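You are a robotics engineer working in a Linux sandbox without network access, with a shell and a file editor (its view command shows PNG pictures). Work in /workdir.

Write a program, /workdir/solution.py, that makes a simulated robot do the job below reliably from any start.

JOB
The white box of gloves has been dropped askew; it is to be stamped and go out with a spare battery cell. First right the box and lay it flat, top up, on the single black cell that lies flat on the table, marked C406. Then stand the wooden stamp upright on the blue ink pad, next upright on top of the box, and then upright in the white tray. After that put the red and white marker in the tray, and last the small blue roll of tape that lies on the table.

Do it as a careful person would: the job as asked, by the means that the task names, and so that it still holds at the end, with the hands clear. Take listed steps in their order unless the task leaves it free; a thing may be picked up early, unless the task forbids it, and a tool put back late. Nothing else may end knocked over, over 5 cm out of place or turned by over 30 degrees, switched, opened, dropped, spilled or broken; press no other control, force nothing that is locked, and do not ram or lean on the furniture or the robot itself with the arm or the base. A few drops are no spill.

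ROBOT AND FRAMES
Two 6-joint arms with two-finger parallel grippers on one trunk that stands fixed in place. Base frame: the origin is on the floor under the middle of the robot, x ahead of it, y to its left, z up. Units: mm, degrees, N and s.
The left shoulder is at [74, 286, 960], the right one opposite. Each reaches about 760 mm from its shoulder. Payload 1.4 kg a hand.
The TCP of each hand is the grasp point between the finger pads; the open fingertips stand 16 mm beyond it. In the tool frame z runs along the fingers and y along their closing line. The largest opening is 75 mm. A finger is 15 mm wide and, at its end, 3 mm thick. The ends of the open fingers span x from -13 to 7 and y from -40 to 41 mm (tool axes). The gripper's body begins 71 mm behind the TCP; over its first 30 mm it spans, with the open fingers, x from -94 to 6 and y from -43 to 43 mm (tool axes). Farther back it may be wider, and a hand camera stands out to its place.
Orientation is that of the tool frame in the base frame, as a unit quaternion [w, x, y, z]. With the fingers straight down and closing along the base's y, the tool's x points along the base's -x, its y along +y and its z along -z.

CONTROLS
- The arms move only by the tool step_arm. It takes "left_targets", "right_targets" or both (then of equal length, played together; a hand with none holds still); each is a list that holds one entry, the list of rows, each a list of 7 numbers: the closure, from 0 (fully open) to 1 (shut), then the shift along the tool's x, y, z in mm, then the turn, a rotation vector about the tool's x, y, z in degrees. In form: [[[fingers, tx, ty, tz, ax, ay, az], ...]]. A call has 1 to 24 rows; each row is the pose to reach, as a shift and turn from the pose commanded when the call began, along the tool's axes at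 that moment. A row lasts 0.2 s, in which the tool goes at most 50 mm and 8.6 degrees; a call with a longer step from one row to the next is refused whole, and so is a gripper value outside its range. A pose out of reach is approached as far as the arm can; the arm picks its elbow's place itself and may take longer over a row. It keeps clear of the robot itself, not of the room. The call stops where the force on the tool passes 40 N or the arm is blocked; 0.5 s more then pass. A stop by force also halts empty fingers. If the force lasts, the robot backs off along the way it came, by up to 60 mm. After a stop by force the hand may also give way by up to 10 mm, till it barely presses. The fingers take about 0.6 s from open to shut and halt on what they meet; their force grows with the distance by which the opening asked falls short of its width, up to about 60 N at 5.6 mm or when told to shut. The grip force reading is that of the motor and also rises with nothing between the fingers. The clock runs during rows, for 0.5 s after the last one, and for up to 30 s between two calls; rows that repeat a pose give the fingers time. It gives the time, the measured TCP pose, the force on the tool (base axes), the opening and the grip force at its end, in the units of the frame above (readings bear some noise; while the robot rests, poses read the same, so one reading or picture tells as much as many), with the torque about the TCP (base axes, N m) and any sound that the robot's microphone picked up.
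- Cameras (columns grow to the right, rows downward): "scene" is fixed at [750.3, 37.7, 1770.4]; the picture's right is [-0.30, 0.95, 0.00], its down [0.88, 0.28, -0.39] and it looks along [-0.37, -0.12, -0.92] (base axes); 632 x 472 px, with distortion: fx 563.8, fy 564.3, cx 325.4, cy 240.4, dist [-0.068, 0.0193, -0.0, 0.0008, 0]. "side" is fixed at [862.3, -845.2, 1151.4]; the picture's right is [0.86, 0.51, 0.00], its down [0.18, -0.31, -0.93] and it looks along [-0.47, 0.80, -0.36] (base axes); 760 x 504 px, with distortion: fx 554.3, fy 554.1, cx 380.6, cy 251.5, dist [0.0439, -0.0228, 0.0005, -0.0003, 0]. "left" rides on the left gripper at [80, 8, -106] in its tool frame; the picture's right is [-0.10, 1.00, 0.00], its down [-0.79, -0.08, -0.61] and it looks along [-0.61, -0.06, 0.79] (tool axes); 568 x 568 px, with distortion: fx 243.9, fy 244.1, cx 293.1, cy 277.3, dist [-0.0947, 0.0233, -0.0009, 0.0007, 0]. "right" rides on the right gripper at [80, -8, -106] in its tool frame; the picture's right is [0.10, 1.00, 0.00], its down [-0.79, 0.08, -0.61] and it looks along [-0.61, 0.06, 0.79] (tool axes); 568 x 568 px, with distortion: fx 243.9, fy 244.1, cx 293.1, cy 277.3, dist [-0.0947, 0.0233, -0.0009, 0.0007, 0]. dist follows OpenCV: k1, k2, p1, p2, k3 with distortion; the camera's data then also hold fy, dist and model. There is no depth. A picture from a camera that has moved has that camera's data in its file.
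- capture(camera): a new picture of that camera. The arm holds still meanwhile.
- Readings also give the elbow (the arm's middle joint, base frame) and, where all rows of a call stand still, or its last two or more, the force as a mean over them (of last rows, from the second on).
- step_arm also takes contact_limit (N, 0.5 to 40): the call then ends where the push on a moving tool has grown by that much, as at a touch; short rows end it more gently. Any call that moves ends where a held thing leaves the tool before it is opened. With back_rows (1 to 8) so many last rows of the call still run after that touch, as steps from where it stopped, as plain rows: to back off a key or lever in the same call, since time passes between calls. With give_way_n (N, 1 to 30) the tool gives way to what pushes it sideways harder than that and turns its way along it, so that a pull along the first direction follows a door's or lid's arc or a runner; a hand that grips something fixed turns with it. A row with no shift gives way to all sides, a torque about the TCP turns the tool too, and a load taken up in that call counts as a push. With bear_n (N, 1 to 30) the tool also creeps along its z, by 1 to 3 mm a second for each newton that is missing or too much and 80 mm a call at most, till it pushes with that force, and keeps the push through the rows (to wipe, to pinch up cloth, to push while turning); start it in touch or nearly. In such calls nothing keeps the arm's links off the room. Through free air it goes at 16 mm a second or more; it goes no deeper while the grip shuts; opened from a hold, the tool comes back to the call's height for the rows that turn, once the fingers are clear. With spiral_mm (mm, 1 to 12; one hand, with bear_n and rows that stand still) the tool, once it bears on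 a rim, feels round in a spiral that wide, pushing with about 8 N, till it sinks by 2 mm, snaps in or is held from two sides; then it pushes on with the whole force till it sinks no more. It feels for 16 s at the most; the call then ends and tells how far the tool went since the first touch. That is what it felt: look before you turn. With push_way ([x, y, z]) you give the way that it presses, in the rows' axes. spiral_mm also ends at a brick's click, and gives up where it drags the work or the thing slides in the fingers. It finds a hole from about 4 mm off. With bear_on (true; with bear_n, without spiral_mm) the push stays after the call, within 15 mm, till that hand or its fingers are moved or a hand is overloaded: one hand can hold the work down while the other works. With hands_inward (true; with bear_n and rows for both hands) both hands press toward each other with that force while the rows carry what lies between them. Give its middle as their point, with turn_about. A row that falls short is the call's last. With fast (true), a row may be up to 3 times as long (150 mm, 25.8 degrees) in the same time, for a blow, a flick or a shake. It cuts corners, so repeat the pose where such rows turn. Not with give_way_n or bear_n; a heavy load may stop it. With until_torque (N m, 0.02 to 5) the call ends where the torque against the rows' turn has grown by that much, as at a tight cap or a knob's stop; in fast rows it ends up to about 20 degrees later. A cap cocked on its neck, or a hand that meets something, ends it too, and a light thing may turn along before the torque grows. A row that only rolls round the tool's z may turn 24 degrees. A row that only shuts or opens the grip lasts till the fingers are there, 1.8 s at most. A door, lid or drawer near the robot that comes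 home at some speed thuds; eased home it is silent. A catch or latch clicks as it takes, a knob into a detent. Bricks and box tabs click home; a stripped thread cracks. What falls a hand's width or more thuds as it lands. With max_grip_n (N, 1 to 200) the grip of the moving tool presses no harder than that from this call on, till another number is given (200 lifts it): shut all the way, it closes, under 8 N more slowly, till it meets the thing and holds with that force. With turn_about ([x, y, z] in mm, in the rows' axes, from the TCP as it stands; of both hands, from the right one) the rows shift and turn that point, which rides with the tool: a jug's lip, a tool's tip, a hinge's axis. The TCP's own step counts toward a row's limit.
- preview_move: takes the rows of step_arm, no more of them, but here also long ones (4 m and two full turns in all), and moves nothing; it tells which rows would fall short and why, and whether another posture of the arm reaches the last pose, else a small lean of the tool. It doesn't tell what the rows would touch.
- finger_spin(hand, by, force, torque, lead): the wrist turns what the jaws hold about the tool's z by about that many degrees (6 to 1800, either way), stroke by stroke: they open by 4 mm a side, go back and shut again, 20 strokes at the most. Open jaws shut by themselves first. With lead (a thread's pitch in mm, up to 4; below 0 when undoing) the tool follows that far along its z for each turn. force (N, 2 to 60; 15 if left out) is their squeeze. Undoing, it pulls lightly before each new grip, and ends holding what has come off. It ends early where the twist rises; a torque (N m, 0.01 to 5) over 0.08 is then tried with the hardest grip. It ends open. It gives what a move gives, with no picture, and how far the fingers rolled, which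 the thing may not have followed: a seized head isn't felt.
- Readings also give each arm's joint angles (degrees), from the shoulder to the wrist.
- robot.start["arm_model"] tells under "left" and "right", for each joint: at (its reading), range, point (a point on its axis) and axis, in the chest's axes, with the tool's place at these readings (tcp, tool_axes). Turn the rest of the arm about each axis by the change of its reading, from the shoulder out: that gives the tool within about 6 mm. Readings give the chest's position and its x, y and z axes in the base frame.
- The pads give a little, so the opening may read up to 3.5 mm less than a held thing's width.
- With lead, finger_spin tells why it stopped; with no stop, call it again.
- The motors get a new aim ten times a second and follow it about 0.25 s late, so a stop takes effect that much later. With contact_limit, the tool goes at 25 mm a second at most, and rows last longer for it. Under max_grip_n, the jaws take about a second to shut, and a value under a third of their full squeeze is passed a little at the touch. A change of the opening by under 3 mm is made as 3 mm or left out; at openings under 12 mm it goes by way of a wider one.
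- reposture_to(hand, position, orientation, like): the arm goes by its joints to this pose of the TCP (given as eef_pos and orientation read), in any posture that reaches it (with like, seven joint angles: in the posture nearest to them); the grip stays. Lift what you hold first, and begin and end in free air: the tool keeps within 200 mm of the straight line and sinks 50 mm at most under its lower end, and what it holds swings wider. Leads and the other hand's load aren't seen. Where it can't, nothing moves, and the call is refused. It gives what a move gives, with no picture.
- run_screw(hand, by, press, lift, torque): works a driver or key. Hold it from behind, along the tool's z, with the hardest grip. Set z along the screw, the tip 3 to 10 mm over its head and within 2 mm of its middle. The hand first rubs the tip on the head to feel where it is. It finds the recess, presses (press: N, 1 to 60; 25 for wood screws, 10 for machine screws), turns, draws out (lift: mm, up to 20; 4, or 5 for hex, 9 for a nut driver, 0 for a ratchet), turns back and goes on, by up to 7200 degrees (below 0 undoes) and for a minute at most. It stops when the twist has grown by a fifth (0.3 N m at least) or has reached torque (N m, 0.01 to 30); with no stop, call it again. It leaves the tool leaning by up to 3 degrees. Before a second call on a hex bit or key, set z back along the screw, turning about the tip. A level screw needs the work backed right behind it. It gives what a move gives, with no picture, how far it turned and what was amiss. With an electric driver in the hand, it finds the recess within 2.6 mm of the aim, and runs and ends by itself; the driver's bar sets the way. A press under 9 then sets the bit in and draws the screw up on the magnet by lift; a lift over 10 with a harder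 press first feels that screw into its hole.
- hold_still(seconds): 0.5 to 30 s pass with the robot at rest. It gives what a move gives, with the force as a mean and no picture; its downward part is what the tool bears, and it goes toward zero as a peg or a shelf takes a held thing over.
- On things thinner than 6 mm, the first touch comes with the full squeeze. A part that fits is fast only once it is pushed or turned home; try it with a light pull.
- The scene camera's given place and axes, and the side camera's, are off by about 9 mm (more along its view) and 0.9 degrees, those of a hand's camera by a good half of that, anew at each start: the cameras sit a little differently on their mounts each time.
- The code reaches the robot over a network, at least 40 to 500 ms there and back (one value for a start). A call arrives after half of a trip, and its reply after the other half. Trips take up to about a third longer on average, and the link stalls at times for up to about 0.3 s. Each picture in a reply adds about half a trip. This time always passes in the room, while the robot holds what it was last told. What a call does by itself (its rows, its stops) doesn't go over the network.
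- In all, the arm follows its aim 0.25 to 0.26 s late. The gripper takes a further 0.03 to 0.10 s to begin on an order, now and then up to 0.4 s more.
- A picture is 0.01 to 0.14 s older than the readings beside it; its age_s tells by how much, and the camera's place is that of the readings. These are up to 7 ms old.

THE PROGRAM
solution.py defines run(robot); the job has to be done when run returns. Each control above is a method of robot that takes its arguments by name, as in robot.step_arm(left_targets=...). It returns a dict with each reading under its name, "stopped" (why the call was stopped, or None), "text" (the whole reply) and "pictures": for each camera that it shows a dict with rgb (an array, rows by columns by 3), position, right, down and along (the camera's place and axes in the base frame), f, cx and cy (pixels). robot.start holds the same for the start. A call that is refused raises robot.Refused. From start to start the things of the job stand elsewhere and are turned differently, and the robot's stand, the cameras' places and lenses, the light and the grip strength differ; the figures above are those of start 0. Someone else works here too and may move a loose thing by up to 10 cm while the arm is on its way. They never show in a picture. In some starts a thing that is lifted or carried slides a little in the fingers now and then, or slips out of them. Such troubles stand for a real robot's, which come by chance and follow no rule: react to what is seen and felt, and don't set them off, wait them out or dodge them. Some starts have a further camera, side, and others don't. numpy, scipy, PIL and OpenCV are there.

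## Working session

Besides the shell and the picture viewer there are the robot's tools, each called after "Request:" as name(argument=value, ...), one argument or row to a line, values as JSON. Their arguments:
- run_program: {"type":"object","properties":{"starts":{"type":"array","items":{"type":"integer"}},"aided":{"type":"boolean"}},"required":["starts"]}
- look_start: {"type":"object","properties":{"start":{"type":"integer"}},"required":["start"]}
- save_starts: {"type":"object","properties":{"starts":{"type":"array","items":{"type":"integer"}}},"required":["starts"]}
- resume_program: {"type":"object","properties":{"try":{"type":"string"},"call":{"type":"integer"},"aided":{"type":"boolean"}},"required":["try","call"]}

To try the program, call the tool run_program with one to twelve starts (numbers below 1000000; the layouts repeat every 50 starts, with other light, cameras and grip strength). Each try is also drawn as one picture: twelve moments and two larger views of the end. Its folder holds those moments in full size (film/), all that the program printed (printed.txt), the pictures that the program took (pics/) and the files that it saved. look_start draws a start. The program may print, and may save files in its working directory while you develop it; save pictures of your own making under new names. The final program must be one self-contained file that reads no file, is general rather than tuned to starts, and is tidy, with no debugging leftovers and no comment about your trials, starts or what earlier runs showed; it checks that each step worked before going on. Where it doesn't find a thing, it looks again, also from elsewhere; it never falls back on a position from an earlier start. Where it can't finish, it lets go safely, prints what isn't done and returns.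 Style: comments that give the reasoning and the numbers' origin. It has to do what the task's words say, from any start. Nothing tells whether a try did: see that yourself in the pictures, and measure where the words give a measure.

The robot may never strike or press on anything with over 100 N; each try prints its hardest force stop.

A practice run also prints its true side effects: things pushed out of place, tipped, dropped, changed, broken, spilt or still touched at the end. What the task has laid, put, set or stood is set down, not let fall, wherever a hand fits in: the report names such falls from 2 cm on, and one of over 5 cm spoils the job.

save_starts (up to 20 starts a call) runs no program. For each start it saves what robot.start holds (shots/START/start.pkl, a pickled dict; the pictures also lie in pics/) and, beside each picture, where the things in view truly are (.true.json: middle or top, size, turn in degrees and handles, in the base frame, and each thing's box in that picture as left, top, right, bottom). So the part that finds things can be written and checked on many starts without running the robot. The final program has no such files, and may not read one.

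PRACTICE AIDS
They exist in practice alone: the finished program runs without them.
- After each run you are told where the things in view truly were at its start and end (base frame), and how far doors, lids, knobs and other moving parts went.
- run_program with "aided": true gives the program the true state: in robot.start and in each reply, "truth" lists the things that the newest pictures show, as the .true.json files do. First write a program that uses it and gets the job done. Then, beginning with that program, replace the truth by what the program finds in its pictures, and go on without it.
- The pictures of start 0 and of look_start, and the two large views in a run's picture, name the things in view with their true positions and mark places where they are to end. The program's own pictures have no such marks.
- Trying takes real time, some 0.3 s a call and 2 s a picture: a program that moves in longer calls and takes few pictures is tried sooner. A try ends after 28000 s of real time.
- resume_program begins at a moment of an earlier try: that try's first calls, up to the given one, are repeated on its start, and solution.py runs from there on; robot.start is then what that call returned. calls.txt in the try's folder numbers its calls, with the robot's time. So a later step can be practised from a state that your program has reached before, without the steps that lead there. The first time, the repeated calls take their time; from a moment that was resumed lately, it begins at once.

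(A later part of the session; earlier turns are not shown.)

```bash
cd /workdir && cat src/p1_geo.py src/p2_see.py
```

```text
"""Lays the box of gloves on the cell, stamps it, and clears the stamp, marker and tape into the tray.

The things are known by shape and colour, and their outlines are fitted to the pictures.
One Kalman filter holds their poses together with the errors of the cameras and of the arms'
readings, so every picture also teaches where the fingers truly are.  Grasps, set-downs and
ways are chosen by trying many of them against a model of the hand and of the table's things.

Units are mm and degrees.  A pose is a 4 x 4 matrix; most functions take whole arrays of them.
"""
import itertools

import cv2
import numpy as np
from scipy.spatial import ConvexHull
from scipy.spatial.transform import Rotation

X, Y, Z = np.eye(3)


# ---------------------------------------------------------------- poses

def shift(p):
    p = np.asarray(p, float)
    T = np.zeros(p.shape[:-1] + (4, 4)) + np.eye(4)
    T[..., :3, 3] = p
    return T


def turn(axis, degrees=1.):
    """The turn by the rotation vector axis * degrees (Rodrigues' formula)."""
    v = np.radians(np.asarray(axis, float) * np.asarray(degrees, float)[..., None])
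    a = np.linalg.norm(v, axis=-1)[..., None, None] / np.pi
    K = np.cross(np.eye(3), v[..., None, :])
    T = shift(0 * v)
    T[..., :3, :3] += np.sinc(a) * K + np.sinc(a / 2) ** 2 / 2 * (K @ K)
    return T


def inverse(T):
    out = shift(-(T[..., None, :3, 3] @ T[..., :3, :3])[..., 0, :])
    out[..., :3, :3] = np.swapaxes(T[..., :3, :3], -1, -2)
    return out


def carry(T, points):
    """Points given in the frame T, in T's parent frame."""
    return points @ np.swapaxes(T[..., :3, :3], -1, -2) + T[..., None, :3, 3]


def nudge(T, step):
    """T shifted by step[:3] and turned about its own origin by step[3:], both in the parent's axes."""
    step = np.asarray(step, float)
    out = turn(step[..., 3:]) @ T
    out[..., :3, 3] = T[..., :3, 3] + step[..., :3]
    return out


def between(A, B):
    """The step for which nudge(A, step) is B."""
    return np.r_[B[:3, 3] - A[:3, 3], Rotation.from_matrix(B[:3, :3] @ A[:3, :3].T).as_rotvec(degrees=True)]


def length(v):
    return np.linalg.norm(v, axis=-1)


def unit(v):
    return v / np.maximum(length(v), 1e-9)[..., None]


def grid(*axes):
    """Every combination of the axes' values, one in a row."""
    return np.array(list(itertools.product(*axes)), float)


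def heading(T):
    return np.degrees(np.arctan2(T[..., 1, 0], T[..., 0, 0]))


def lean(T):
    """The angle between the frame's z and the vertical."""
    return np.degrees(np.arccos(np.clip(T[..., 2, 2], -1, 1)))


# ---------------------------------------------------------------- the arms

# The links and joint ranges are those of robot.start["arm_model"]; the left arm mirrors the right.
SIDE = {'right': 1, 'left': -1}
UPPER_ARM, FOREARM, WRIST_LINK = 264., np.hypot(245, 60), 74.
ELBOW_OFFSET = np.degrees(np.arctan2(60, 245))
TCP_FROM_WRIST = np.array([44., 0, 166.3])
JOINT_MIN = np.array([-148., -88, 2, -88, 2, -118])
JOINT_MAX = np.array([173., 118, 175, 88, 178, 118])
# How the joints' readings trail their aims: degrees for friction, and for each millimetre of the box's lever.
FRICTION = np.array([.25, .8, .25, .3, .3, .35])
SOFTNESS = np.array([0, .0031, .0032, .024, .021, .025])
AHEAD = turn(Y, 90)     # fingers pointing ahead, closing along y, camera below


def arm_base(side):
    return np.array([60., -300. * side, 960.])


def forward(side, q):
    """The tool's pose at joint angles q, and the shoulder, elbow and two wrist points."""
    q = np.moveaxis(np.asarray(q, float), -1, 0)
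    swivel = turn(Z, side * q[0])
    points = [arm_base(side) + 20 * swivel[..., :3, 0]]
    for link, angle in ((UPPER_ARM, q[1]), (FOREARM, q[1] + q[2] - ELBOW_OFFSET), (WRIST_LINK, q[1] + q[2] + q[3])):
        angle = np.radians(angle)[..., None]
        points.append(points[-1] + link * (swivel[..., :3, 0] * np.sin(angle) + Z * np.cos(angle)))
    wrist = swivel @ turn(Y, q[1] + q[2] + q[3] - 90) @ turn(Z, side * (90 - q[4])) @ turn(X, side * q[5])
    return shift(points[-1]) @ wrist @ AHEAD @ shift(TCP_FROM_WRIST), points


def joints_for(side, T):
    """The joint angles for the tool pose T; a pose too far away comes out with the elbow straight."""
    wrist = T[..., :3, 3] - T[..., :3, :3] @ TCP_FROM_WRIST - arm_base(side)
    swivel = np.degrees(np.arctan2(wrist[..., 1], wrist[..., 0]))
    M = turn(Z, -swivel) @ T @ AHEAD.T
    pitch = np.arctan2(-M[..., 2, 0], M[..., 0, 0])
    out = length(wrist[..., :2]) - 20 - WRIST_LINK * np.cos(pitch)
    up = wrist[..., 2] + WRIST_LINK * np.sin(pitch)
    bend = np.arccos(np.clip((out ** 2 + up ** 2 - UPPER_ARM ** 2 - FOREARM ** 2) / (2 * UPPER_ARM * FOREARM), -1, 1))
    shoulder = np.degrees(np.arctan2(out, up) - np.arctan2(FOREARM * np.sin(bend), UPPER_ARM + FOREARM * np.cos(bend)))
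    elbow = np.degrees(bend) + ELBOW_OFFSET
    yaw = np.degrees(np.arcsin(np.clip(M[..., 1, 0], -1, 1)))
    roll = np.degrees(np.arctan2(-M[..., 1, 2], M[..., 1, 1]))
    return np.stack([side * swivel, shoulder, elbow, np.degrees(pitch) + 90 - shoulder - elbow,
                     90 - side * yaw, side * roll], -1)


def joint_room(q):
    """Degrees to the nearest joint limit.  The last 14 degrees of elbow bend give only 4 mm of
    reach, so they don't count, and the rest counts half."""
    return np.minimum(np.minimum(q - JOINT_MIN, JOINT_MAX - q).min(-1), (q[..., 2] - ELBOW_OFFSET - 14) / 2)


def raised(side, q, height):
    """The joint angles for the tool that much higher, and drawn in as far as it takes to keep the elbow bent."""
    inward = -np.arange(0, 200, 5)[:, None] * turn(Z, side * q[0])[:3, 0]
    higher = joints_for(side, shift(height * Z + inward) @ forward(side, q)[0])
    return np.clip(higher[np.argmax(higher[:, 2] > min(q[2], 40) - 1)], JOINT_MIN + 3, JOINT_MAX - 3)


def bending(side, q, hold):
    """The degrees by which the box's weight pulls the joints down; `hold` is the tool's pose in its frame."""
    boxes = forward(side, q[..., None, :] + np.eye(7, 6, -1))[0] @ inverse(hold)[..., None, :, :]
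    heights = (boxes @ [0, 0, 33, 1])[..., 2]
    return SOFTNESS * np.degrees(heights[..., :1] - heights[..., 1:])


def tool_pose(hand, reply):
    """The TCP's pose as a reply reads it."""
    T = shift(reply[hand + '_eef_pos'])
    T[:3, :3] = Rotation.from_quat(np.roll(reply[hand + '_orientation'], -1)).as_matrix()
    return T


# A finger is a pointed plate with a straight edge at x = 8.  Rows: z, the x of its slanting edge,
# its thickness; measured in the hand cameras' pictures.
FINGER = np.array([[16.5, 5, .5], [13.8, -1, 1.2], [10.3, -7.5, 2.5], [-.4, -17.5, 4.3], [-13, -24.7, 6.5],
                   [-32, -37.5, 14.5], [-41, -50, 18.5], [-52, -80, 23.3], [-58, -94, 23.5], [-70, -94, 24]])


def _finger_points():
    """Points on a finger's edges and across its back, so close that no corner passes between them."""
    along = np.r_[0, np.cumsum(length(np.diff(FINGER[:, :2], axis=0)))]
    points = []
    for z, edge, thick in np.array([np.interp(np.linspace(0, along[-1], 21), along, c) for c in FINGER.T]).T:
        points += [(edge, 0, z), (8, 0, z)] + [(x, thick, z) for x in np.linspace(edge, 8, int((8 - edge) / 22) + 2)]
    return np.array(points)


FINGER_POINTS = _finger_points()


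def arm_balls(side, q):
    """Balls (centres, radii) that cover the gripper's body, its motor and camera, the wrist and the arm."""
    T, (shoulder, elbow, wrist, last) = forward(side, q)
    body = np.vstack([np.c_[grid((-80, -56, -32, -8), (-29, 0, 29), [-86]), np.full(12, 17)],
                      [(-44, 0, z, 32) for z in (-112, -135, -158, -180)], [(-82, y, -107, 20) for y in (-8, 8)],
                      [(x, -8 * side, -118, 9) for x in (0, 16, 32, 48, 64)], [(88, -8 * side, -116, 19)]])
    across = turn(Z, side * np.asarray(q)[..., 0])[..., :3, 1]
    motor = np.cross(unit(last - wrist), across)      # the wrist's yaw motor stands out this way
    arm = [last + 62 * motor, (last + wrist) / 2 + 20 * motor, wrist]
    arm += [a + (b - a) * k for a, b in ((wrist, elbow), (elbow, shoulder)) for k in np.arange(1, 7) / 6]
    return np.concatenate([carry(T, body[:, :3]), np.stack(arm, -2)], -2), np.r_[body[:, 3], np.full(len(arm), 39)]


# ---------------------------------------------------------------- shapes

# What sets an outline's inside off from its outside.  MAYBE is added to it where the outline may be missing.
WOOD, RED, BLUE, LIGHT, DARK, ANY, WHITE, NO_WOOD, NO_BLUE, MAYBE = range(10)


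def cuboid(xs, ys, zs):
    return grid(xs, ys, zs)


def lathe(profile, sides=16):
    """Corner points of a round body about z; the profile lists (z, radius)."""
    a = np.arange(sides) * 2 * np.pi / sides
    return np.vstack([np.c_[r * np.cos(a), r * np.sin(a), np.full(sides, z)] for z, r in profile])


class Solid:
    """A convex body: its corners and the planes that bound it."""

    def __init__(self, corners):
        self.corners = np.asarray(corners, float)
        self.planes = np.unique(ConvexHull(self.corners).equations.round(4), axis=0)

    def entry(self, eye, points):
        """At which fraction of the way from the eye to each point the ray enters (inf: it misses)."""
        height = self.planes[:, :3] @ eye + self.planes[:, 3]
        sink = (eye - points) @ self.planes[:, :3].T
        t = height / np.where(abs(sink) < 1e-9, 1e-9, sink)
        enter, leave = np.where(sink > -1e-9, t, 0).max(1), np.where(sink > -1e-9, np.inf, t).min(1)
        return np.where(enter < leave, enter, np.inf)


def outline(corners, tone, face=None):
    """Samples, at most 5 mm apart, along the edges of a convex body.

    A sample shows when exactly one of the two planes beside it faces the camera, that is on the
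    silhouette.  With a face (given by its normal) only that face's edges are taken, and they show
    whenever it does.  Columns: point, direction, both planes, length, tone.
    """
    corners = np.asarray(corners, float)
    hull = ConvexHull(corners)
    rows = []
    for i, k in np.ndindex(hull.neighbors.shape):
        j = hull.neighbors[i, k]
        one, other = hull.equations[i], hull.equations[j]
        if one[:3] @ other[:3] > .9999 or (j < i if face is None else one[:3] @ face < .99):
            continue
        a, b = corners[np.delete(hull.simplices[i], k)]
        n = int(np.ceil(length(b - a) / 5))
        rows += [np.r_[a + (b - a) * (m + .5) / n, unit(np.cross(one[:3], other[:3])), one,
                       other if face is None else [0, 0, 0, -1], length(b - a) / n, tone] for m in range(n)]
    return np.array(rows)


class Shape:
    """A kind of thing: solids to keep clear of, and outlines to look for.  Its origin is the middle of its foot.

    period: the turn about the vertical after which it looks the same.
    plain: all of one colour, so that no edge shows where it overlaps itself.
    pitch: how closely a search has to try it; thin lines need a fine one.
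    falls: the turns into the other ways in which it can lie or lean.
    twins: the steps to other poses in which much of it looks the same.
    """

    def __init__(self, solids, outlines, period=180, plain=False, pitch=12, falls=(), twins=()):
        self.solids = [Solid(s) for s in solids]
        self.corners = np.vstack(solids)
        self.edges = np.vstack(outlines)
        self.period, self.plain, self.pitch = period, plain, pitch
        self.rests, self.twins = [np.eye(4)], [np.eye(4), *twins]
        for T in falls:
            low, high = (limit(carry(T, self.corners), 0) for limit in (np.min, np.max))
            self.rests.append(shift(-np.r_[(low + high)[:2] / 2, low[2]]) @ T)


def _shapes():
    """The sizes are the things' own, taken from close pictures."""
    box = cuboid((-107, 107), (-61, 61), (0, 66))
    label = cuboid((-95.5, 95.5), (-61, 61), (13, 52.6))      # printed on one of its long sides
    cell = cuboid((-91, 91), (-58, 58), (0, 45))       # its terminals stand 6 mm out of one long side
    tray = cuboid((-100, 100), (-75, 75), (0, 40))
    walls = [cuboid((-100, 100), (s * 70, s * 75), (0, 40)) for s in (-1, 1)]
    walls += [cuboid((s * 95, s * 100), (-75, 75), (0, 40)) for s in (-1, 1)]
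    # The pad's origin is under the ink; its open lid lies flat on the +y side.
    ink, case, lid = (cuboid((-51, 51), (-32, 32), (0, 14.5)), cuboid((-54, 54), (-35.5, 36), (0, 16)),
                      cuboid((-54, 54), (36, 108), (0, 9)))
    foot = cuboid((-30.4, 30.4), (-14.2, 14.2), (6, 16))     # the wood less its rounded edges; the rubber is under it
    wood, sticker = outline(foot, WOOD), cuboid((-25.2, 25.2), (-16, 16), (5.6, 15))      # on one of its long sides
    wood[(wood[:, 2] < 7) & (abs(wood[:, 0]) < 25), 15] += MAYBE
    neck = lathe([(16, 8.4), (37, 6.8)], 12)
    knob = lathe([(37, 6.8), (55, 13.8), (60.5, 15.4), (69, 14.4), (74.5, 9), (78, 1.5)], 18)
    cap, barrel, plug = (carry(shift(8.8 * Z) @ turn(Y, 90), lathe([(a, r), (b, r)], 14))
                         for a, b, r in ((20, 66.8, 8.6), (-60.2, 18.7, 8.6), (-68.1, -60.2, 8.3)))
    tape, core = lathe([(0, 31), (19, 31)], 24), lathe([(0, 20.5), (19, 20.5)], 24)
    # The console is found by its red stop button and the end of the panel around it; the rest is seldom in view.
    button, panel = lathe([(69, 16), (75, 17), (78, 15)]), outline(cuboid((-51, 90), (-29, 319), (0, 42)), LIGHT, Z)
    console = [cuboid((-54, 93), (-33, 323), (0, 42)), cuboid((-18, 70), (-47, -33), (0, 6)),
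               lathe([(42, 21), (79, 21)], 8), cuboid((-20, 25), (35, 300), (42, 72))]
    return {        # in the order in which they are searched for: each one found narrows the search for the next
        'box': Shape([box], [outline(box, WHITE, Z), outline(box, ANY)]
                     + [outline(label, MAYBE + DARK, face) for face in (Y, -Y)],
                     falls=turn([Y, Y, X + Y, X - Y, X, X], [14, 21, 15, 15, 24, 36])),     # off the cell or the tray
        'console': Shape(console, [outline(button, RED), panel[panel[:, 1] < 60]], 360),
        'pad': Shape([case, lid], [outline(ink, BLUE, Z), outline(np.vstack([case, lid]), DARK)], 360),
        'stamp': Shape([foot, neck, knob], [outline(neck, WOOD), outline(knob, WOOD), wood]
                       + [outline(sticker, MAYBE + NO_WOOD, face) for face in (Y, -Y)], plain=True,
                       falls=[turn(X, 90), turn(Y, 106)]),
        'marker': Shape([cap, barrel, plug], [outline(cap, RED), outline(barrel, LIGHT), outline(plug, RED)], 360,
                        falls=[turn(Y, 20), turn(Y, -20)],        # with one end on the tray's rim
                        twins=[shift(-41.5 * X) @ turn(Z, 180)]),       # end for end, about the barrel's middle
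        'tape': Shape([tape], [outline(tape, BLUE), outline(core, NO_BLUE, Z)], 1, falls=turn(Y, [35, 60, 90])),
        'cell': Shape([cell * [1, 1.09, 1]], [outline(cell, DARK), outline(cell, MAYBE + DARK, Z)]),
        'tray': Shape(walls, [outline(tray, LIGHT, Z), outline(tray * [.965, .952, 1], MAYBE + DARK, Z)], pitch=5),
< truncated lines 304-635 >
...n(rows) > 7}
            if not edges:
                self.x = prior
                return {}, {}
            if reach is None:
                self.coarse_fit(picture, edges)
                continue
            pixels, normals, tone, span, J = self.linearise(picture, edges)
            J = np.einsum('nk,nkp->np', normals, J)
            offset, clear = picture.nearest_edges(pixels, normals, tone, reach)
            origin = self.x
            for _ in range(4):
                # Neighbouring samples err alike: 30 pixels of edge count as one measurement, good to 0.7 pixels.
                miss = offset - J @ (self.x - origin)
                weight = clear * span / 30 / .7 ** 2 / (1 + (miss / (reach / 3)) ** 2)
                gain = np.eye(len(prior)) + self.P @ J.T @ (weight[:, None] * J)
                self.x = prior + np.linalg.solve(gain, self.P @ J.T @ (weight * (offset + J @ (origin - prior))))
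        P = np.linalg.solve(gain, self.P)
        self.P = (P + P.T) / 2
        owner = np.repeat(np.arange(len(edges)), [len(rows) for rows in edges.values()])
        hit = span * clear * (abs(miss) < 1.5)
        spans, hits = np.bincount(owner, np.where(tone >= MAYBE, hit, span)), np.bincount(owner, hit)
        kept = [(name, k) for k, name in enumerate(edges) if spans[k] > 40]
        return {name: hits[k] / spans[k] for name, k in kept}, {name: spans[k] for name, k in kept}

    # -- searching

    def floor_under(self, name, places):
        """The height on which a thing would rest at these places (x, y)."""
        z = np.full(len(places), TABLE_Z)
        for other, (a, b, top) in RESTS_ON.get(name, {}).items():
            if other in self.lying():
                T = self.pose(other)
                z = np.maximum(z, (abs((places - T[:2, 3]) @ T[:2, :2]) < (a, b)).all(1) * (T[2, 3] + top))
        return z

    def on_bench(self, name, places, slack=0):
        """At which places (x, y) a thing would be on the free stretch of the table; all, till the console is found."""
        if 'console' not in self.anchor or name == 'console':
            return np.ones(len(places), bool)
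        local = (places - self.pose('console')[:2, 3]) @ self.pose('console')[:2, :2]

        def inside(corners, margin):
            return ((local > corners[0, :2] - margin) & (local < corners[-1, :2] + margin)).all(1)

        # The console's dark sides can look like the cell, and hoses that hang out of the fixture like the tape.
        taken = [inside(SHAPES['console'].solids[0].corners, -SHAPES[name].corners[:, 1].min() - 15 - slack)]
        taken += [inside(solid.corners, 25 - slack) for solid in FIXTURE]
        return inside(BENCH, slack) & ~np.any(taken, 0)

    def mask_for(self, picture, name):
        """The pixels that belong to the robot and to other things, except those that this one may rest on."""
        into_camera = inverse(self.camera(picture))
        others = [key for key in list(self.anchor) + FINGERS if key != name and key not in RESTS_ON.get(name, ())]
        bodies = [carry(self.pose(key), solid.corners) for key in others for solid in SHAPES[key].solids]
        ball = lathe([(-.9, .5), (0, 1.05), (.9, .5)], 8)
        bodies += [centre + radius * ball for hand in SIDE for centre, radius in zip(*self.balls(hand))]
        masked = np.zeros(picture.size[::-1], 'u1')
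        for corners in bodies:
            seen = carry(into_camera, corners)
            if seen[:, 2].min() > 20:
                cv2.fillConvexPoly(masked, cv2.convexHull(picture.project(seen).round().astype('i4')), 1)
        return cv2.dilate(masked, np.ones((7, 7), 'u1')) > 0

    def likeness(self, picture, edges, poses, reach, masked):
        """0 to 1 for each pose: how well the outline would fit the picture there."""
        into_camera, scores = inverse(self.camera(picture)), []
        for batch in np.array_split(poses, len(poses) // 300 + 1):
            view = Outline(picture, edges, into_camera @ batch)
            u, v = np.moveaxis(np.clip(view.pixels, 0, picture.size - 1).astype(int), 2, 0)
            open_span = view.span * view.framed * ~masked[v, u]
            seen = (open_span * picture.contrast(view.pixels, view.normals, view.tone, reach)).sum(1)
            # A part that can't be seen counts a third as much as one that is missing.
            scores.append(seen / ((2 * open_span.sum(1) + view.span.sum(1)) / 3 + 1e-6))
        return np.concatenate(scores)

    def search(self, picture, name, near, radius, rest):
        """Up to three poses that fit, the best first; anywhere on the table or within the radius of a place.
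        `rest` is the way in which the thing is taken to lie."""
        shape, into_camera, masked = SHAPES[name], inverse(self.camera(picture)), self.mask_for(picture, name)
        places = np.mgrid[200:60 + REACH:shape.pitch, -300 - REACH:300 + REACH:shape.pitch].reshape(2, -1).T
        places = places[length(abs(places) - arm_base(-1)[:2]) < REACH]       # in front of the robot's shelf
        if near is not None:
            places = places[length(places - near[:2]) < radius]
        places = places[self.on_bench(name, places)]
        places = np.c_[places, self.floor_under(name, places)]
        middles = carry(into_camera, places + [0, 0, shape.edges[0, 2]])
        pixels = picture.project(middles)
        steep = unit(middles) @ into_camera[:3, 2] < -.5     # seen from under 30 degrees, outlines are too flat to tell
        keep = picture.shows(pixels, -20) & (middles[:, 2] > 60) & steep
        if not keep.any():
            return []
        scale = picture.focal[0] / np.median(middles[keep, 2])      # pixels for a millimetre
        tone = int(shape.edges[0, 15])
        if tone in (WOOD, RED, BLUE):
            # Only places with the thing's own colour close by are worth trying.
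            away = cv2.distanceTransform(((picture.maps[0][tone] < .2) | masked).astype('u1'), cv2.DIST_L2, 3)
            u, v = np.clip(pixels, 0, picture.size - 1).astype(int).T
            keep &= away[v, u] * middles[:, 2] / picture.focal[0] < (35 if name in ('marker', 'stamp') else 25)
        if not keep.any():
            return []
        size = length(shape.edges[:, :2]).max()
        step = np.degrees(1.9 * shape.pitch / max(size, 45))
        period = 360 if lean(rest) else shape.period
        poses = (shift(places[keep])[:, None] @ turn(Z, np.arange(0, period, step)) @ rest).reshape(-1, 4, 4)
        scores = self.likeness(picture, shape.edges[::len(shape.edges) // 50], poses,
                               np.clip(.7 * shape.pitch * scale, 1.5, 9), masked)
        # The best few are refined by ever smaller random steps.
        poses = scattered(shape, poses, scores, 1.5 * shape.pitch)
        for step in shape.pitch * np.array([.5, .35, .25, .15, .1]):
            spread = [step, step, 0, 0, 0, np.degrees(step / size) * (period > 1)]
            trials = nudge(poses[:, None], self.random.normal(size=(len(poses), 30, 6)) * spread)
            trials[:, 0] = poses
            scores = self.likeness(picture, shape.edges[::3], trials.reshape(-1, 4, 4), np.clip(step * scale, 1.5, 9),
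                                   masked).reshape(len(poses), -1)
            poses, scores = trials[np.arange(len(poses)), scores.argmax(1)], scores.max(1)
        # Clutter scores about 0.2; so does the tray, as long as the box hides most of it.
        good = scores > (.15 if name == 'tray' else .28)
        return scattered(shape, poses[good], scores[good], 30)[:3]

    # -- taking in a picture

    def saved(self):
        return self.x.copy(), self.P.copy(), dict(self.anchor), dict(self.holder)

    def restore(self, state):
        self.x, self.P, self.anchor, self.holder = state[0].copy(), state[1].copy(), dict(state[2]), dict(state[3])

    def best_fit(self, picture, names, least):
        """Fits several times if need be, as the coarse search can go astray, and gives the supports.
        The update is dropped unless the best support reaches `least`."""
        before = self.saved()
        best = -1, before, {}
        for attempt in range(6):
            support, spans = self.fit(picture, names)
            mean = np.average(list(support.values()), weights=np.sqrt(list(spans.values()))) if support else 0
            if mean > best[0]:
                best = mean, self.saved(), support
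            self.restore(before)
            if best[0] > .75 - .04 * attempt or not support:
                break
        if max(best[2].values(), default=0) < least:
            return {}
        self.restore(best[1])
        return best[2]

    def try_out(self, picture, name, T):
        """The pose and the support that a thing gets if it is fitted from T on, or from a twin of T."""
        before, fits = self.saved(), []
        for twin in SHAPES[name].twins:
            self.put(name, T @ twin)
            support = self.fit(picture, [name], self.x)[0].get(name, 0)
            # The shorter the piece of outline in view, the more easily it fits by chance.
            discount = np.interp(self.clearness(picture, name), (.25, .3, .7), (1, .16, 0))
            fits.append((self.pose(name), support - discount))
            self.restore(before)
        return max(fits, key=lambda fit: fit[1])

    def find(self, picture, name, old, everywhere):
        """A pose for the thing that fits clearly better than its old support, or None."""
        near, radius = (None, 0) if everywhere else (self.pose(name)[:3, 3], 50 if old > FOUND else 130)
        rests = SHAPES[name].rests
        if name == 'box' and 'tray' not in self.anchor:
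            rests = [shift(40 * Z)]       # it was dropped onto the tray, which it mostly hides
        if name == 'tray' and everywhere:       # its thin outline would fit too many other edges
            if 'box' not in self.anchor:
                return None
            near, radius = (self.pose('tray')[:3, 3], 130) if name in self.anchor else (self.pose('box')[:3, 3], 70)
        # Any light corner fits up to 3/4 of the console's outline, and a false console would misplace the bench.
        best, needed = None, max(.82 if name == 'console' else FOUND, old + .2)
        for rest in rests:
            for T in self.search(picture, name, near, radius, rest) if needed < .9 else ():
                T, support = self.try_out(picture, name, T)
                # A later find is less likely, and a fallen thing has more freedom to fit, so they must fit better.
                if support > needed + .1 * (best is not None or lean(rest) > 0):
                    best, needed = T, support
        return best

    def clearness(self, picture, name):
        """The share of a thing's outline that is in view; a plain thing always hides a third of it itself."""
        T, shape = inverse(self.camera(picture)) @ self.pose(name), SHAPES[name]
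        seen, whole = (Outline(picture, rows, T).span for rows in (self.visible_edges(picture, name), shape.edges))
        return seen.sum() / max(whole.sum(), 1) * (1.5 if shape.plain else 1)

    def exposed(self, picture, name, support):
        """Whether the view is so good that a bad fit means that the thing is not there.  A hand's camera
        sees far things too small and flat for that; from the scene camera even a glimpse fits by 0.4 or more."""
        far = length((self.camera(picture) - self.pose(name))[:3, 3]) > (700 if name in ('box', 'cell') else 420)
        fixed = name == 'console' or name == 'cell' and self.is_on('box', 'cell')
        if fixed or far and picture.camera in SIDE:
            return False
        return self.clearness(picture, name) > (.25 if picture.camera == 'scene' and support < .4 else .55)

    def follow(self, picture, name):
        """Fits a thing in a hand and gives its support.  It is taken to have slid only if that fits clearly better."""
        before, best = self.saved(), (-1, None)
        for share in (.05, 1, 2.5):
            self.restore(before)
            self.loosen(name, share * SLID)
            support = self.best_fit(picture, [name], .4).get(name, 0)
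            if support > best[0] + .15:
                best = support, self.saved()
            if best[0] > SURE:
                break
        self.restore(best[1])
        return best[0]

    def observe(self, picture, seek=()):
        """Updates everything from one picture, and gives the support of each thing in view.

        A thing that doesn't fit is searched for around its old place, since someone may have moved
        it; the things in `seek` are searched for on the whole table.
        """
        hand = picture.camera
        if hand in SIDE:
            # The picture's own pose is newer than the last reading: the arm may have been settling.
            self.arm_at(hand, picture.given @ inverse(self.mount[hand]))
            self.best_fit(picture, [(hand, -1), (hand, 1)], .5)
        for name in self.lying():
            self.loosen(name, CREEP)
        before = self.saved()
        support = self.best_fit(picture, self.lying(), .65)
        exposed = [name for name in support if self.exposed(picture, name, support[name])]
        moved = {}
        # Where nothing fits a hand's picture, it is not known where its camera is.
        for name in THINGS if support or hand not in SIDE else ():
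            old = max(support.get(name, 0), 0 if name in exposed else self.trust[name])
            if not self.holder.get(name) and old < SURE and (name in seek or name in exposed):
                T = self.find(picture, name, old, name in seek)
                if T is not None:
                    moved[name] = T
                    self.put(name, T)
        misfits = [name for name, share in support.items() if share < .4 and name not in moved]
        if moved or misfits:
            # The wrong outlines may have pulled at the rest, so the picture is taken in anew without them.
            fitted = self.x
            self.restore(before)
            for name, T in moved.items():
                self.put(name, T)
            support.update(self.fit(picture, [name for name in self.lying() if name not in misfits], fitted)[0])
        for name, share in support.items():
            # A glimpse of an outline changes the trust in its place less than a full view.
            if name in moved:
                self.trust[name] = share
            elif name in exposed or share > self.trust[name]:
                self.trust[name] += min(self.clearness(picture, name), .8) * (share - self.trust[name])
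        for name in self.lying() if 'console' in moved else ():
            if not self.on_bench(name, self.pose(name)[None, :2, 3], 30)[0]:     # it was a part of the station
                self.trust[name] = 0
                del self.anchor[name]
        for name in self.anchor:
            if self.holder[name]:
                support[name] = self.follow(picture, name)
        return support
```

```bash
cd /workdir && sed -n 300,334p src/p1_geo.py; sed -n 1,305p src/p2_see.py
```

```text
                        twins=[shift(-41.5 * X) @ turn(Z, 180)]),       # end for end, about the barrel's middle
        'tape': Shape([tape], [outline(tape, BLUE), outline(core, NO_BLUE, Z)], 1, falls=turn(Y, [35, 60, 90])),
        'cell': Shape([cell * [1, 1.09, 1]], [outline(cell, DARK), outline(cell, MAYBE + DARK, Z)]),
        'tray': Shape(walls, [outline(tray, LIGHT, Z), outline(tray * [.965, .952, 1], MAYBE + DARK, Z)], pitch=5),
    }


def _finger_shape(sign):
    """A finger, with its origin on its inner face level with the TCP; in parts, as its back is hollow."""
    parts = [np.array([(x, sign * y, z) for z, edge, thick in rows for x, y in ((8, 0), (8, thick), (edge, 0))])
             for rows in (FINGER[:5], FINGER[4:6], FINGER[5:8], FINGER[7:])]
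    edges = np.vstack([outline(part, DARK) for part in parts[:2]])
    return Shape(parts, [edges[abs(edges[:, 5]) > .4]], plain=True)     # only the edges that run along it


TABLE_Z = 720.
SHAPES = _shapes()
THINGS = list(SHAPES)
FINGERS = [(hand, sign) for hand in SIDE for sign in (-1, 1)]
PALM = Solid(cuboid((-94, 9), (-45, 45), (-101, -59)))      # the gripper's body with the fingers' slides
SHAPES.update({finger: _finger_shape(finger[1]) for finger in FINGERS})
# The console is bolted to the table, so the rest of the station has its place in its frame, as the fixed cameras
# show it: the free stretch of the table (from its near right corner on), and the cell fixture with its hoses.
BENCH = np.array([[-305, -850], [260, 270]])
FIXTURE = [Solid(cuboid((190, 600), (-1100, -530), (0, 85))), Solid(cuboid((240, 600), (-1100, -440), (0, 330))),
           Solid(cuboid((285, 600), (-440, -340), (0, 330)))]
# What a thing may come to rest on besides the table: half the length and width of the surface, and its height.
RESTS_ON = {'box': {'tray': (100, 75, 40), 'cell': (91, 58, 45)},
            'stamp': {'tray': (100, 75, 3), 'pad': (55, 36, 14), 'cell': (91, 58, 45), 'box': (107, 61, 66)},
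            'marker': {'tray': (100, 75, 3)}, 'tape': {'tray': (100, 75, 3)}}
SMALL = ['stamp', 'marker', 'tape']


def rest_height(name, goal):
    return 0 if goal == 'free spot' else RESTS_ON[name][goal][2]


# ---------------------------------------------------------------- pictures

def camera_pose(picture):
    T = shift(picture['position'])
    u, _, v = np.linalg.svd(np.array([picture['right'], picture['down'], picture['along']], float).T)
    T[:3, :3] = u @ v
    return T


class Picture:
    """A camera's picture as maps of how wooden, red, blue, light and dark each spot is."""

    def __init__(self, camera, data):
        self.camera = camera
        self.given = camera_pose(data)
        self.focal = np.array([data['f'], data.get('fy', data['f'])])
        self.centre = np.array([data['cx'], data['cy']])
        self.lens = np.asarray(data.get('dist', np.zeros(5)), float)
        self.size = np.array(data['rgb'].shape[1::-1])
        # Logarithms turn light and colour cast into offsets.  Most of any view is grey, so the
        # median colour is the cast.  The 10 added keeps the grain of dark spots down.
        r, g, b = np.moveaxis(np.log(cv2.GaussianBlur(data['rgb'].astype('f4'), (0, 0), .7) + 10), 2, 0)
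        warm, cold, light = r - g - np.median(r - g), b - g - np.median(b - g), (r + g + b) / 3
        colours = [np.minimum(-cold, 3 * warm + .2), warm + cold - .1, np.minimum(cold - warm, 4 * cold + .1)]
        white = np.exp(2 * (light - np.percentile(light, 99.5)))       # stresses the brightest things
        colours = np.maximum(colours, 0)
        self.maps = {0: np.stack([*colours, light, -light, light, white, -colours[WOOD], -colours[BLUE]])}

    def project(self, points):
        """Pixels of points given in the camera's frame."""
        xy = points[..., :2] / np.maximum(points[..., 2:], 1)
        rr = np.minimum((xy ** 2).sum(-1, keepdims=True), 6)
        k1, k2, p1, p2, k3 = self.lens
        xy = xy * (1 + rr * (k1 + rr * (k2 + rr * k3)) + 2 * (xy @ [p2, p1])[..., None]) + rr * [p2, p1]
        return xy * self.focal + self.centre

    def shows(self, pixels, border=4):
        return ((pixels > border) & (pixels < self.size - 1 - border)).all(-1)

    def contrast(self, pixels, normals, tone, reach):
        """0 to 1: how clearly the tone is stronger at `reach` pixels inside an outline than outside."""
        blur = int(reach / 2)
        if blur not in self.maps:
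            self.maps[blur] = np.stack([cv2.GaussianBlur(m, (0, 0), blur) for m in self.maps[0]])
        inside, outside = (np.clip(pixels + s * reach * normals + .5, 0, self.size - 1).astype(int) for s in (-1, 1))
        maps, tone = self.maps[blur], tone % MAYBE
        step = maps[tone, inside[..., 1], inside[..., 0]] - maps[tone, outside[..., 1], outside[..., 0]]
        return np.tanh(np.where(tone == ANY, abs(step) / 2, np.maximum(step, 0)) / .35)

    def nearest_edges(self, pixels, normals, tone, reach):
        """For each outline sample, the pixels along its normal to the best edge within reach, and that edge's
        clearness from 0 (there is none) to 1."""
        along = np.arange(-reach - 1.5, reach + 1.6, .5)
        u, v = np.moveaxis(pixels[:, None] + along[:, None] * normals[:, None], 2, 0).astype('f4')
        profile = np.zeros(u.shape)
        for t in np.unique(tone):
            profile[tone == t] = cv2.remap(self.maps[0][t % MAYBE], u[tone == t], v[tone == t], cv2.INTER_CUBIC,
                                           borderMode=cv2.BORDER_REPLICATE)
        drop = profile[:, :-4] - profile[:, 4:]
        drop = np.where((tone == ANY)[:, None], abs(drop), drop)
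        before, here, after, along = drop[:, :-2], drop[:, 1:-1], drop[:, 2:], along[3:-3]
        # 0.06 is about three times the grain of the noisiest camera.
        merit = np.where((here > .06) & (here >= before) & (here >= after),
                         np.minimum(here, .4) * np.exp(-.5 * (along / reach) ** 2), 0)
        best = np.arange(len(merit)), merit.argmax(1)
        fine = (before - after)[best] / np.minimum((before + after - 2 * here)[best], -1e-6) / 4
        return np.where(merit[best] > 0, along[best[1]] + fine, 0), (merit[best] > 0) * np.minimum(here[best] / .15, 1)


class Outline:
    """Outline samples of a shape as a camera would see them, for one pose or many (in the camera's frame)."""

    def __init__(self, picture, edges, T):
        eye = inverse(T)[..., :, 3]
        self.points, self.tone = edges[:, :3], edges[:, 15].astype(int)
        seen = carry(T, self.points)
        self.pixels = picture.project(seen)
        tangent = picture.project(carry(T, self.points + edges[:, 3:6])) - self.pixels
        # Which of the two planes faces the camera tells on which side of the edge the outside is.
        self.sense = 1. * (eye @ edges[:, 6:10].T > 0) - (eye @ edges[:, 10:14].T > 0)
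        stretch = length(tangent) + 1e-9
        self.normals = tangent[..., ::-1] * [-1, 1] * (self.sense / stretch)[..., None]
        self.span = abs(self.sense) * edges[:, 14] * stretch      # pixels of edge that a sample stands for
        self.framed = picture.shows(self.pixels) & (seen[..., 2] > 40)


# ---------------------------------------------------------------- what is where

# Standard deviations, as steps for nudge() where they have six entries.
FIXED_CAMERA_ERROR = [7, 7, 14, .9, .9, .9]       # the brief: 9 mm, more along the view, and 0.9 degrees
MOUNT_ERROR = [3.5, 3.5, 7, .4, .4, .4]              # a good half of that for the hands' cameras
JOINT_ERROR = [.7, .7, .7, 3, 3, 3]               # the wrist's joints make most of the hand's 2 to 6 degrees
BASE_ERROR = [5, 5, 5]
POSTURE_ERROR = np.array([2.5, 2.5, 2.5, .6, .6, .6])   # what these leave over; it is new after 30 degrees of travel
LOADED_ERROR = np.array([4, 4, 6, 2, 2, 1])        # the same with the box's weight bending the arm
LYING = [12, 12, .5, .3, .3, 8]                   # a thing that rests on something level
LOOSE = [12, 12, 10, 6, 6, 8]                     # a thing that may lean
JUST_SET_DOWN = [4, 4, 1, .5, .5, 3]              # opening fingers may push it a little
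GRIPPED = [1.5, 1, 1.5, 2, 2, 1.5]                # in the tool's frame, just after the fingers have shut
SLID = np.array([6, 1.5, 6, 2, 8, 2])             # a thing can slide and pivot between the pads
CREEP = [.4, .4, 0, 0, 0, .2]                     # allowed from picture to picture, so that no fit is final
FOUND, SURE = .58, .75                            # shares of an outline on its edges; clutter gives up to 0.5
REACH = 760                                       # from either arm's foot, as the brief has it


def scattered(shape, poses, scores, distance):
    """The best 20 poses in their order, without those whose middle is within this distance of a better one's."""
    middles, kept = carry(poses, shape.corners.mean(0)[None])[:, 0], []
    for k in np.argsort(-scores)[:600]:
        if len(kept) < 20 and (length(middles[kept] - middles[k]) > distance).all():
            kept.append(k)
    return poses[kept]


class World:
    """A Kalman filter over the things' poses and the errors of cameras and arms.

    self.x holds all corrections and self.P their covariance.  Methods that take x accept a stack
    of them, which gives the derivatives in one call.
    """

    def __init__(self, start):
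        errors = {name: LYING for name in THINGS}
        errors['scene'] = FIXED_CAMERA_ERROR
        for hand in SIDE:
            errors.update({(hand, 'mount'): MOUNT_ERROR, (hand, 'joints'): JOINT_ERROR,
                           (hand, 'base'): BASE_ERROR, (hand, 'posture'): POSTURE_ERROR})
        ends = np.cumsum([len(e) for e in errors.values()])
        self.slot = {key: slice(end - len(errors[key]), end) for key, end in zip(errors, ends)}
        self.P = np.diag(np.concatenate(list(errors.values())) ** 2.)
        self.x = np.zeros(len(self.P))
        self.anchor = {}    # thing -> the pose that its correction applies to; in the tool's frame while it is held
        self.holder = {}    # thing -> hand
        self.trust = dict.fromkeys(THINGS, 0.)      # how well the last pictures bore a thing's pose out, as a support
        self.troubles = []  # (hand, tool pose) of the grasps and set-downs that went wrong
        self.free_spot = None       # the pose of the place on the table that is chosen for putting a thing aside
        self.mount = {hand: inverse(tool_pose(hand, start)) @ camera_pose(start['pictures'][hand]) for hand in SIDE}
        self.q = {hand: joints_for(SIDE[hand], tool_pose(hand, start)) for hand in SIDE}
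        self.opening = {hand: start[hand + '_grip_width'] for hand in SIDE}
        self.random = np.random.default_rng(0)

    # -- the state

    def read(self, reply):
        for hand in SIDE:
            self.arm_at(hand, tool_pose(hand, reply))
            self.opening[hand] = reply[hand + '_grip_width']

    def arm_at(self, hand, T):
        q = joints_for(SIDE[hand], T)
        error = LOADED_ERROR if self.holder.get('box') == hand else POSTURE_ERROR
        self.fade((hand, 'posture'), error, np.exp(-length(q - self.q[hand]) / 30))
        self.q[hand] = q

    def fade(self, key, error, keep=0.):
        """Forgets a correction, all but the share `keep`."""
        s = self.slot[key]
        self.x[s] *= keep
        self.P[s] *= keep
        self.P[:, s] *= keep
        self.P[s, s] += np.diag(np.square(error) * (1 - keep ** 2))

    def loosen(self, key, error):
        self.P[self.slot[key], self.slot[key]] += np.diag(np.square(error))

    def put(self, name, T, error=None, holder=None):
        """Takes the thing to be at T, give or take the error, and to be in that hand or in none."""
        self.holder[name] = holder
        self.anchor[name] = inverse(self.tool(holder)) @ T if holder else T
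        self.fade(name, error or (LYING if lean(T) < 3 else LOOSE))

    def part(self, key, x):
        return (self.x if x is None else x)[..., self.slot[key]]

    def tool(self, hand, x=None):
        """Where the tool truly is."""
        T = forward(SIDE[hand], self.q[hand] + self.part((hand, 'joints'), x))[0]
        return nudge(shift(self.part((hand, 'base'), x)) @ T, self.part((hand, 'posture'), x))

    def reading_for(self, hand, T, here=False):
        """The joint readings that bring the tool truly to T; `here` if T is close to where it is now."""
        if here:
            T = nudge(T, -self.part((hand, 'posture'), None))
        return joints_for(SIDE[hand], shift(-self.part((hand, 'base'), None)) @ T) - self.part((hand, 'joints'), None)

    def pose(self, name, x=None):
        if name == 'free spot':
            return self.free_spot
        if name in FINGERS:
            hand, sign = name
            return self.tool(hand, x) @ shift(sign * self.opening[hand] / 2 * Y)
        if self.holder[name]:
            return self.tool(self.holder[name], x) @ nudge(np.eye(4), self.part(name, x)) @ self.anchor[name]
        return nudge(self.anchor[name], self.part(name, x))

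    def camera(self, picture, x=None):
        hand = picture.camera
        if hand in SIDE:
            return self.tool(hand, x) @ self.mount[hand] @ nudge(np.eye(4), self.part((hand, 'mount'), x))
        return picture.given @ nudge(np.eye(4), self.part(picture.camera, x))

    def lying(self):
        return [name for name in self.anchor if not self.holder[name]]

    def doubted(self, names=THINGS, trust=.65):
        return [name for name in names if self.trust[name] < trust]

    def is_on(self, name, goal):
        if self.holder.get(name) or self.doubted([name, goal], .45):
            return False
        local = inverse(self.pose(goal)) @ self.pose(name)
        half_x, half_y = {'cell': (50, 40), 'pad': (25, 16), 'box': (75, 40), 'tray': (88, 63)}[goal]
        return (abs(local[:3, 3] - rest_height(name, goal) * Z) < (half_x, half_y, 7)).all() and lean(local) < 8

    def balls(self, hand):
        centres, radii = arm_balls(SIDE[hand], self.q[hand] + self.part((hand, 'joints'), None))
        return centres + self.part((hand, 'base'), None), radii

    # -- fitting outlines

    def unhidden(self, name, eye, points, outside):
        """Which of the points beside a thing's outline the eye sees past the robot and the things.
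        The thing itself can only hide those that are marked as `outside`."""
        free = np.ones(len(points), bool)
        for other in list(self.anchor) + FINGERS:
            local = carry(inverse(self.pose(other)), np.vstack([eye, points]))
            for solid in SHAPES[other].solids if other != name or SHAPES[name].plain else ():
                entry = solid.entry(local[0], local[1:])
                if other == name:
                    free &= np.isinf(entry) | ~outside
                else:
                    free &= (1 - entry) * length(points - eye) < 4
        rays = unit(points - eye)
        for hand in SIDE:
            local = carry(inverse(self.tool(hand)), np.vstack([eye, points]))
            free &= PALM.entry(local[0], local[1:]) > 1
            centres, radii = self.balls(hand)
            depth = rays @ (centres - eye).T
            miss = length(centres - eye) ** 2 - depth ** 2
            free &= ~((miss < radii ** 2) & (depth > 2 * radii) & (depth < length(points - eye)[:, None])).any(1)
        return free

    def visible_edges(self, picture, name):
        camera, T, shape = self.camera(picture), self.pose(name), SHAPES[name]
        view = Outline(picture, shape.edges, inverse(camera) @ T)
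        keep = np.flatnonzero((view.span > 0) & view.framed)
        points, eye = carry(T, view.points[keep]), camera[:3, 3]
        # An edge needs a free view of a few pixels on either side.  The stamp's sticker has its wood on both.
        outward = unit(np.cross(points - eye, shape.edges[keep, 3:6] @ T[:3, :3].T)) * view.sense[keep, None]
        pixel = outward * length(points - eye)[:, None] / picture.focal[0]
        free = [self.unhidden(name, eye, points + gap * pixel, (view.tone[keep] != MAYBE + NO_WOOD) & (gap > 0))
                for gap in (-2, .4, 2.5)]
        return shape.edges[keep[np.all(free, 0)]]

    def linearise(self, picture, edges):
        """Pixels, normals, tones and spans of the samples, and their pixels' derivatives by the state."""
        trials = self.x + np.vstack([0 * self.x, .01 * np.eye(len(self.x))])
        into_camera = inverse(self.camera(picture, trials))
        columns = []
        for name, rows in edges.items():
            T = into_camera @ self.pose(name, trials)
            view = Outline(picture, rows, T[0])
            pixels = picture.project(carry(T, view.points))
            columns.append((view.pixels, view.normals, view.tone, view.span,
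                            np.moveaxis(pixels[1:] - pixels[0], 0, 2) / .01))
        return [np.concatenate(c) for c in zip(*columns)]

    def coarse_fit(self, picture, edges):
        """Brings the outlines within a few pixels of their edges: a cross-entropy search over the
        eight directions in which the state's uncertainty moves them most."""
        pixels, normals, tone, span, J = self.linearise(picture, edges)
        some = self.random.choice(len(span), 250, p=np.sqrt(span) / np.sqrt(span).sum())
        pixels, normals, tone, J = pixels[some], normals[some], tone[some], J[some]
        root = np.linalg.cholesky(self.P)
        ways = root @ np.linalg.svd((J @ root).reshape(-1, len(root)), full_matrices=False)[2][:8].T
        mean, spread = np.zeros(8), 1.4 ** 2 * np.eye(8)
        for _ in range(12):
            trials = self.random.multivariate_normal(mean, spread, 700)
            moved = np.moveaxis(J @ ways @ trials.T, 2, 0)
            scatter = np.median(length(moved - moved.mean(0)))
            if scatter < 1.2:
                break
            score = picture.contrast(pixels + moved, normals, tone, np.clip(scatter / 2, 2, 8)).mean(1)
            best = trials[np.argsort(.002 * (trials ** 2).sum(1) - score)[:30]]
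            mean, spread = best.mean(0), .8 * np.cov(best.T) + .15 * spread
        self.x = self.x + ways @ mean

    def fit(self, picture, names, start=None):
        """Updates the state from the outlines of these things, beginning at `start` or with a coarse search.

        For each thing of which enough is in view it gives the support, that is the share of the
        outline which lies on an edge of the right tone, and the outline's length in pixels.
        """
        prior = self.x
        self.x = prior if start is None else start
        for reach in (None, 5, 3, 2, 2) if start is None else (3, 2, 2):
            if reach != 2:
                edges = {name: self.visible_edges(picture, name) for name in names}
                edges = {name: rows for name, rows in edges.items() if len(rows) > 7}
            if not edges:
                self.x = prior
                return {}, {}
            if reach is None:
```

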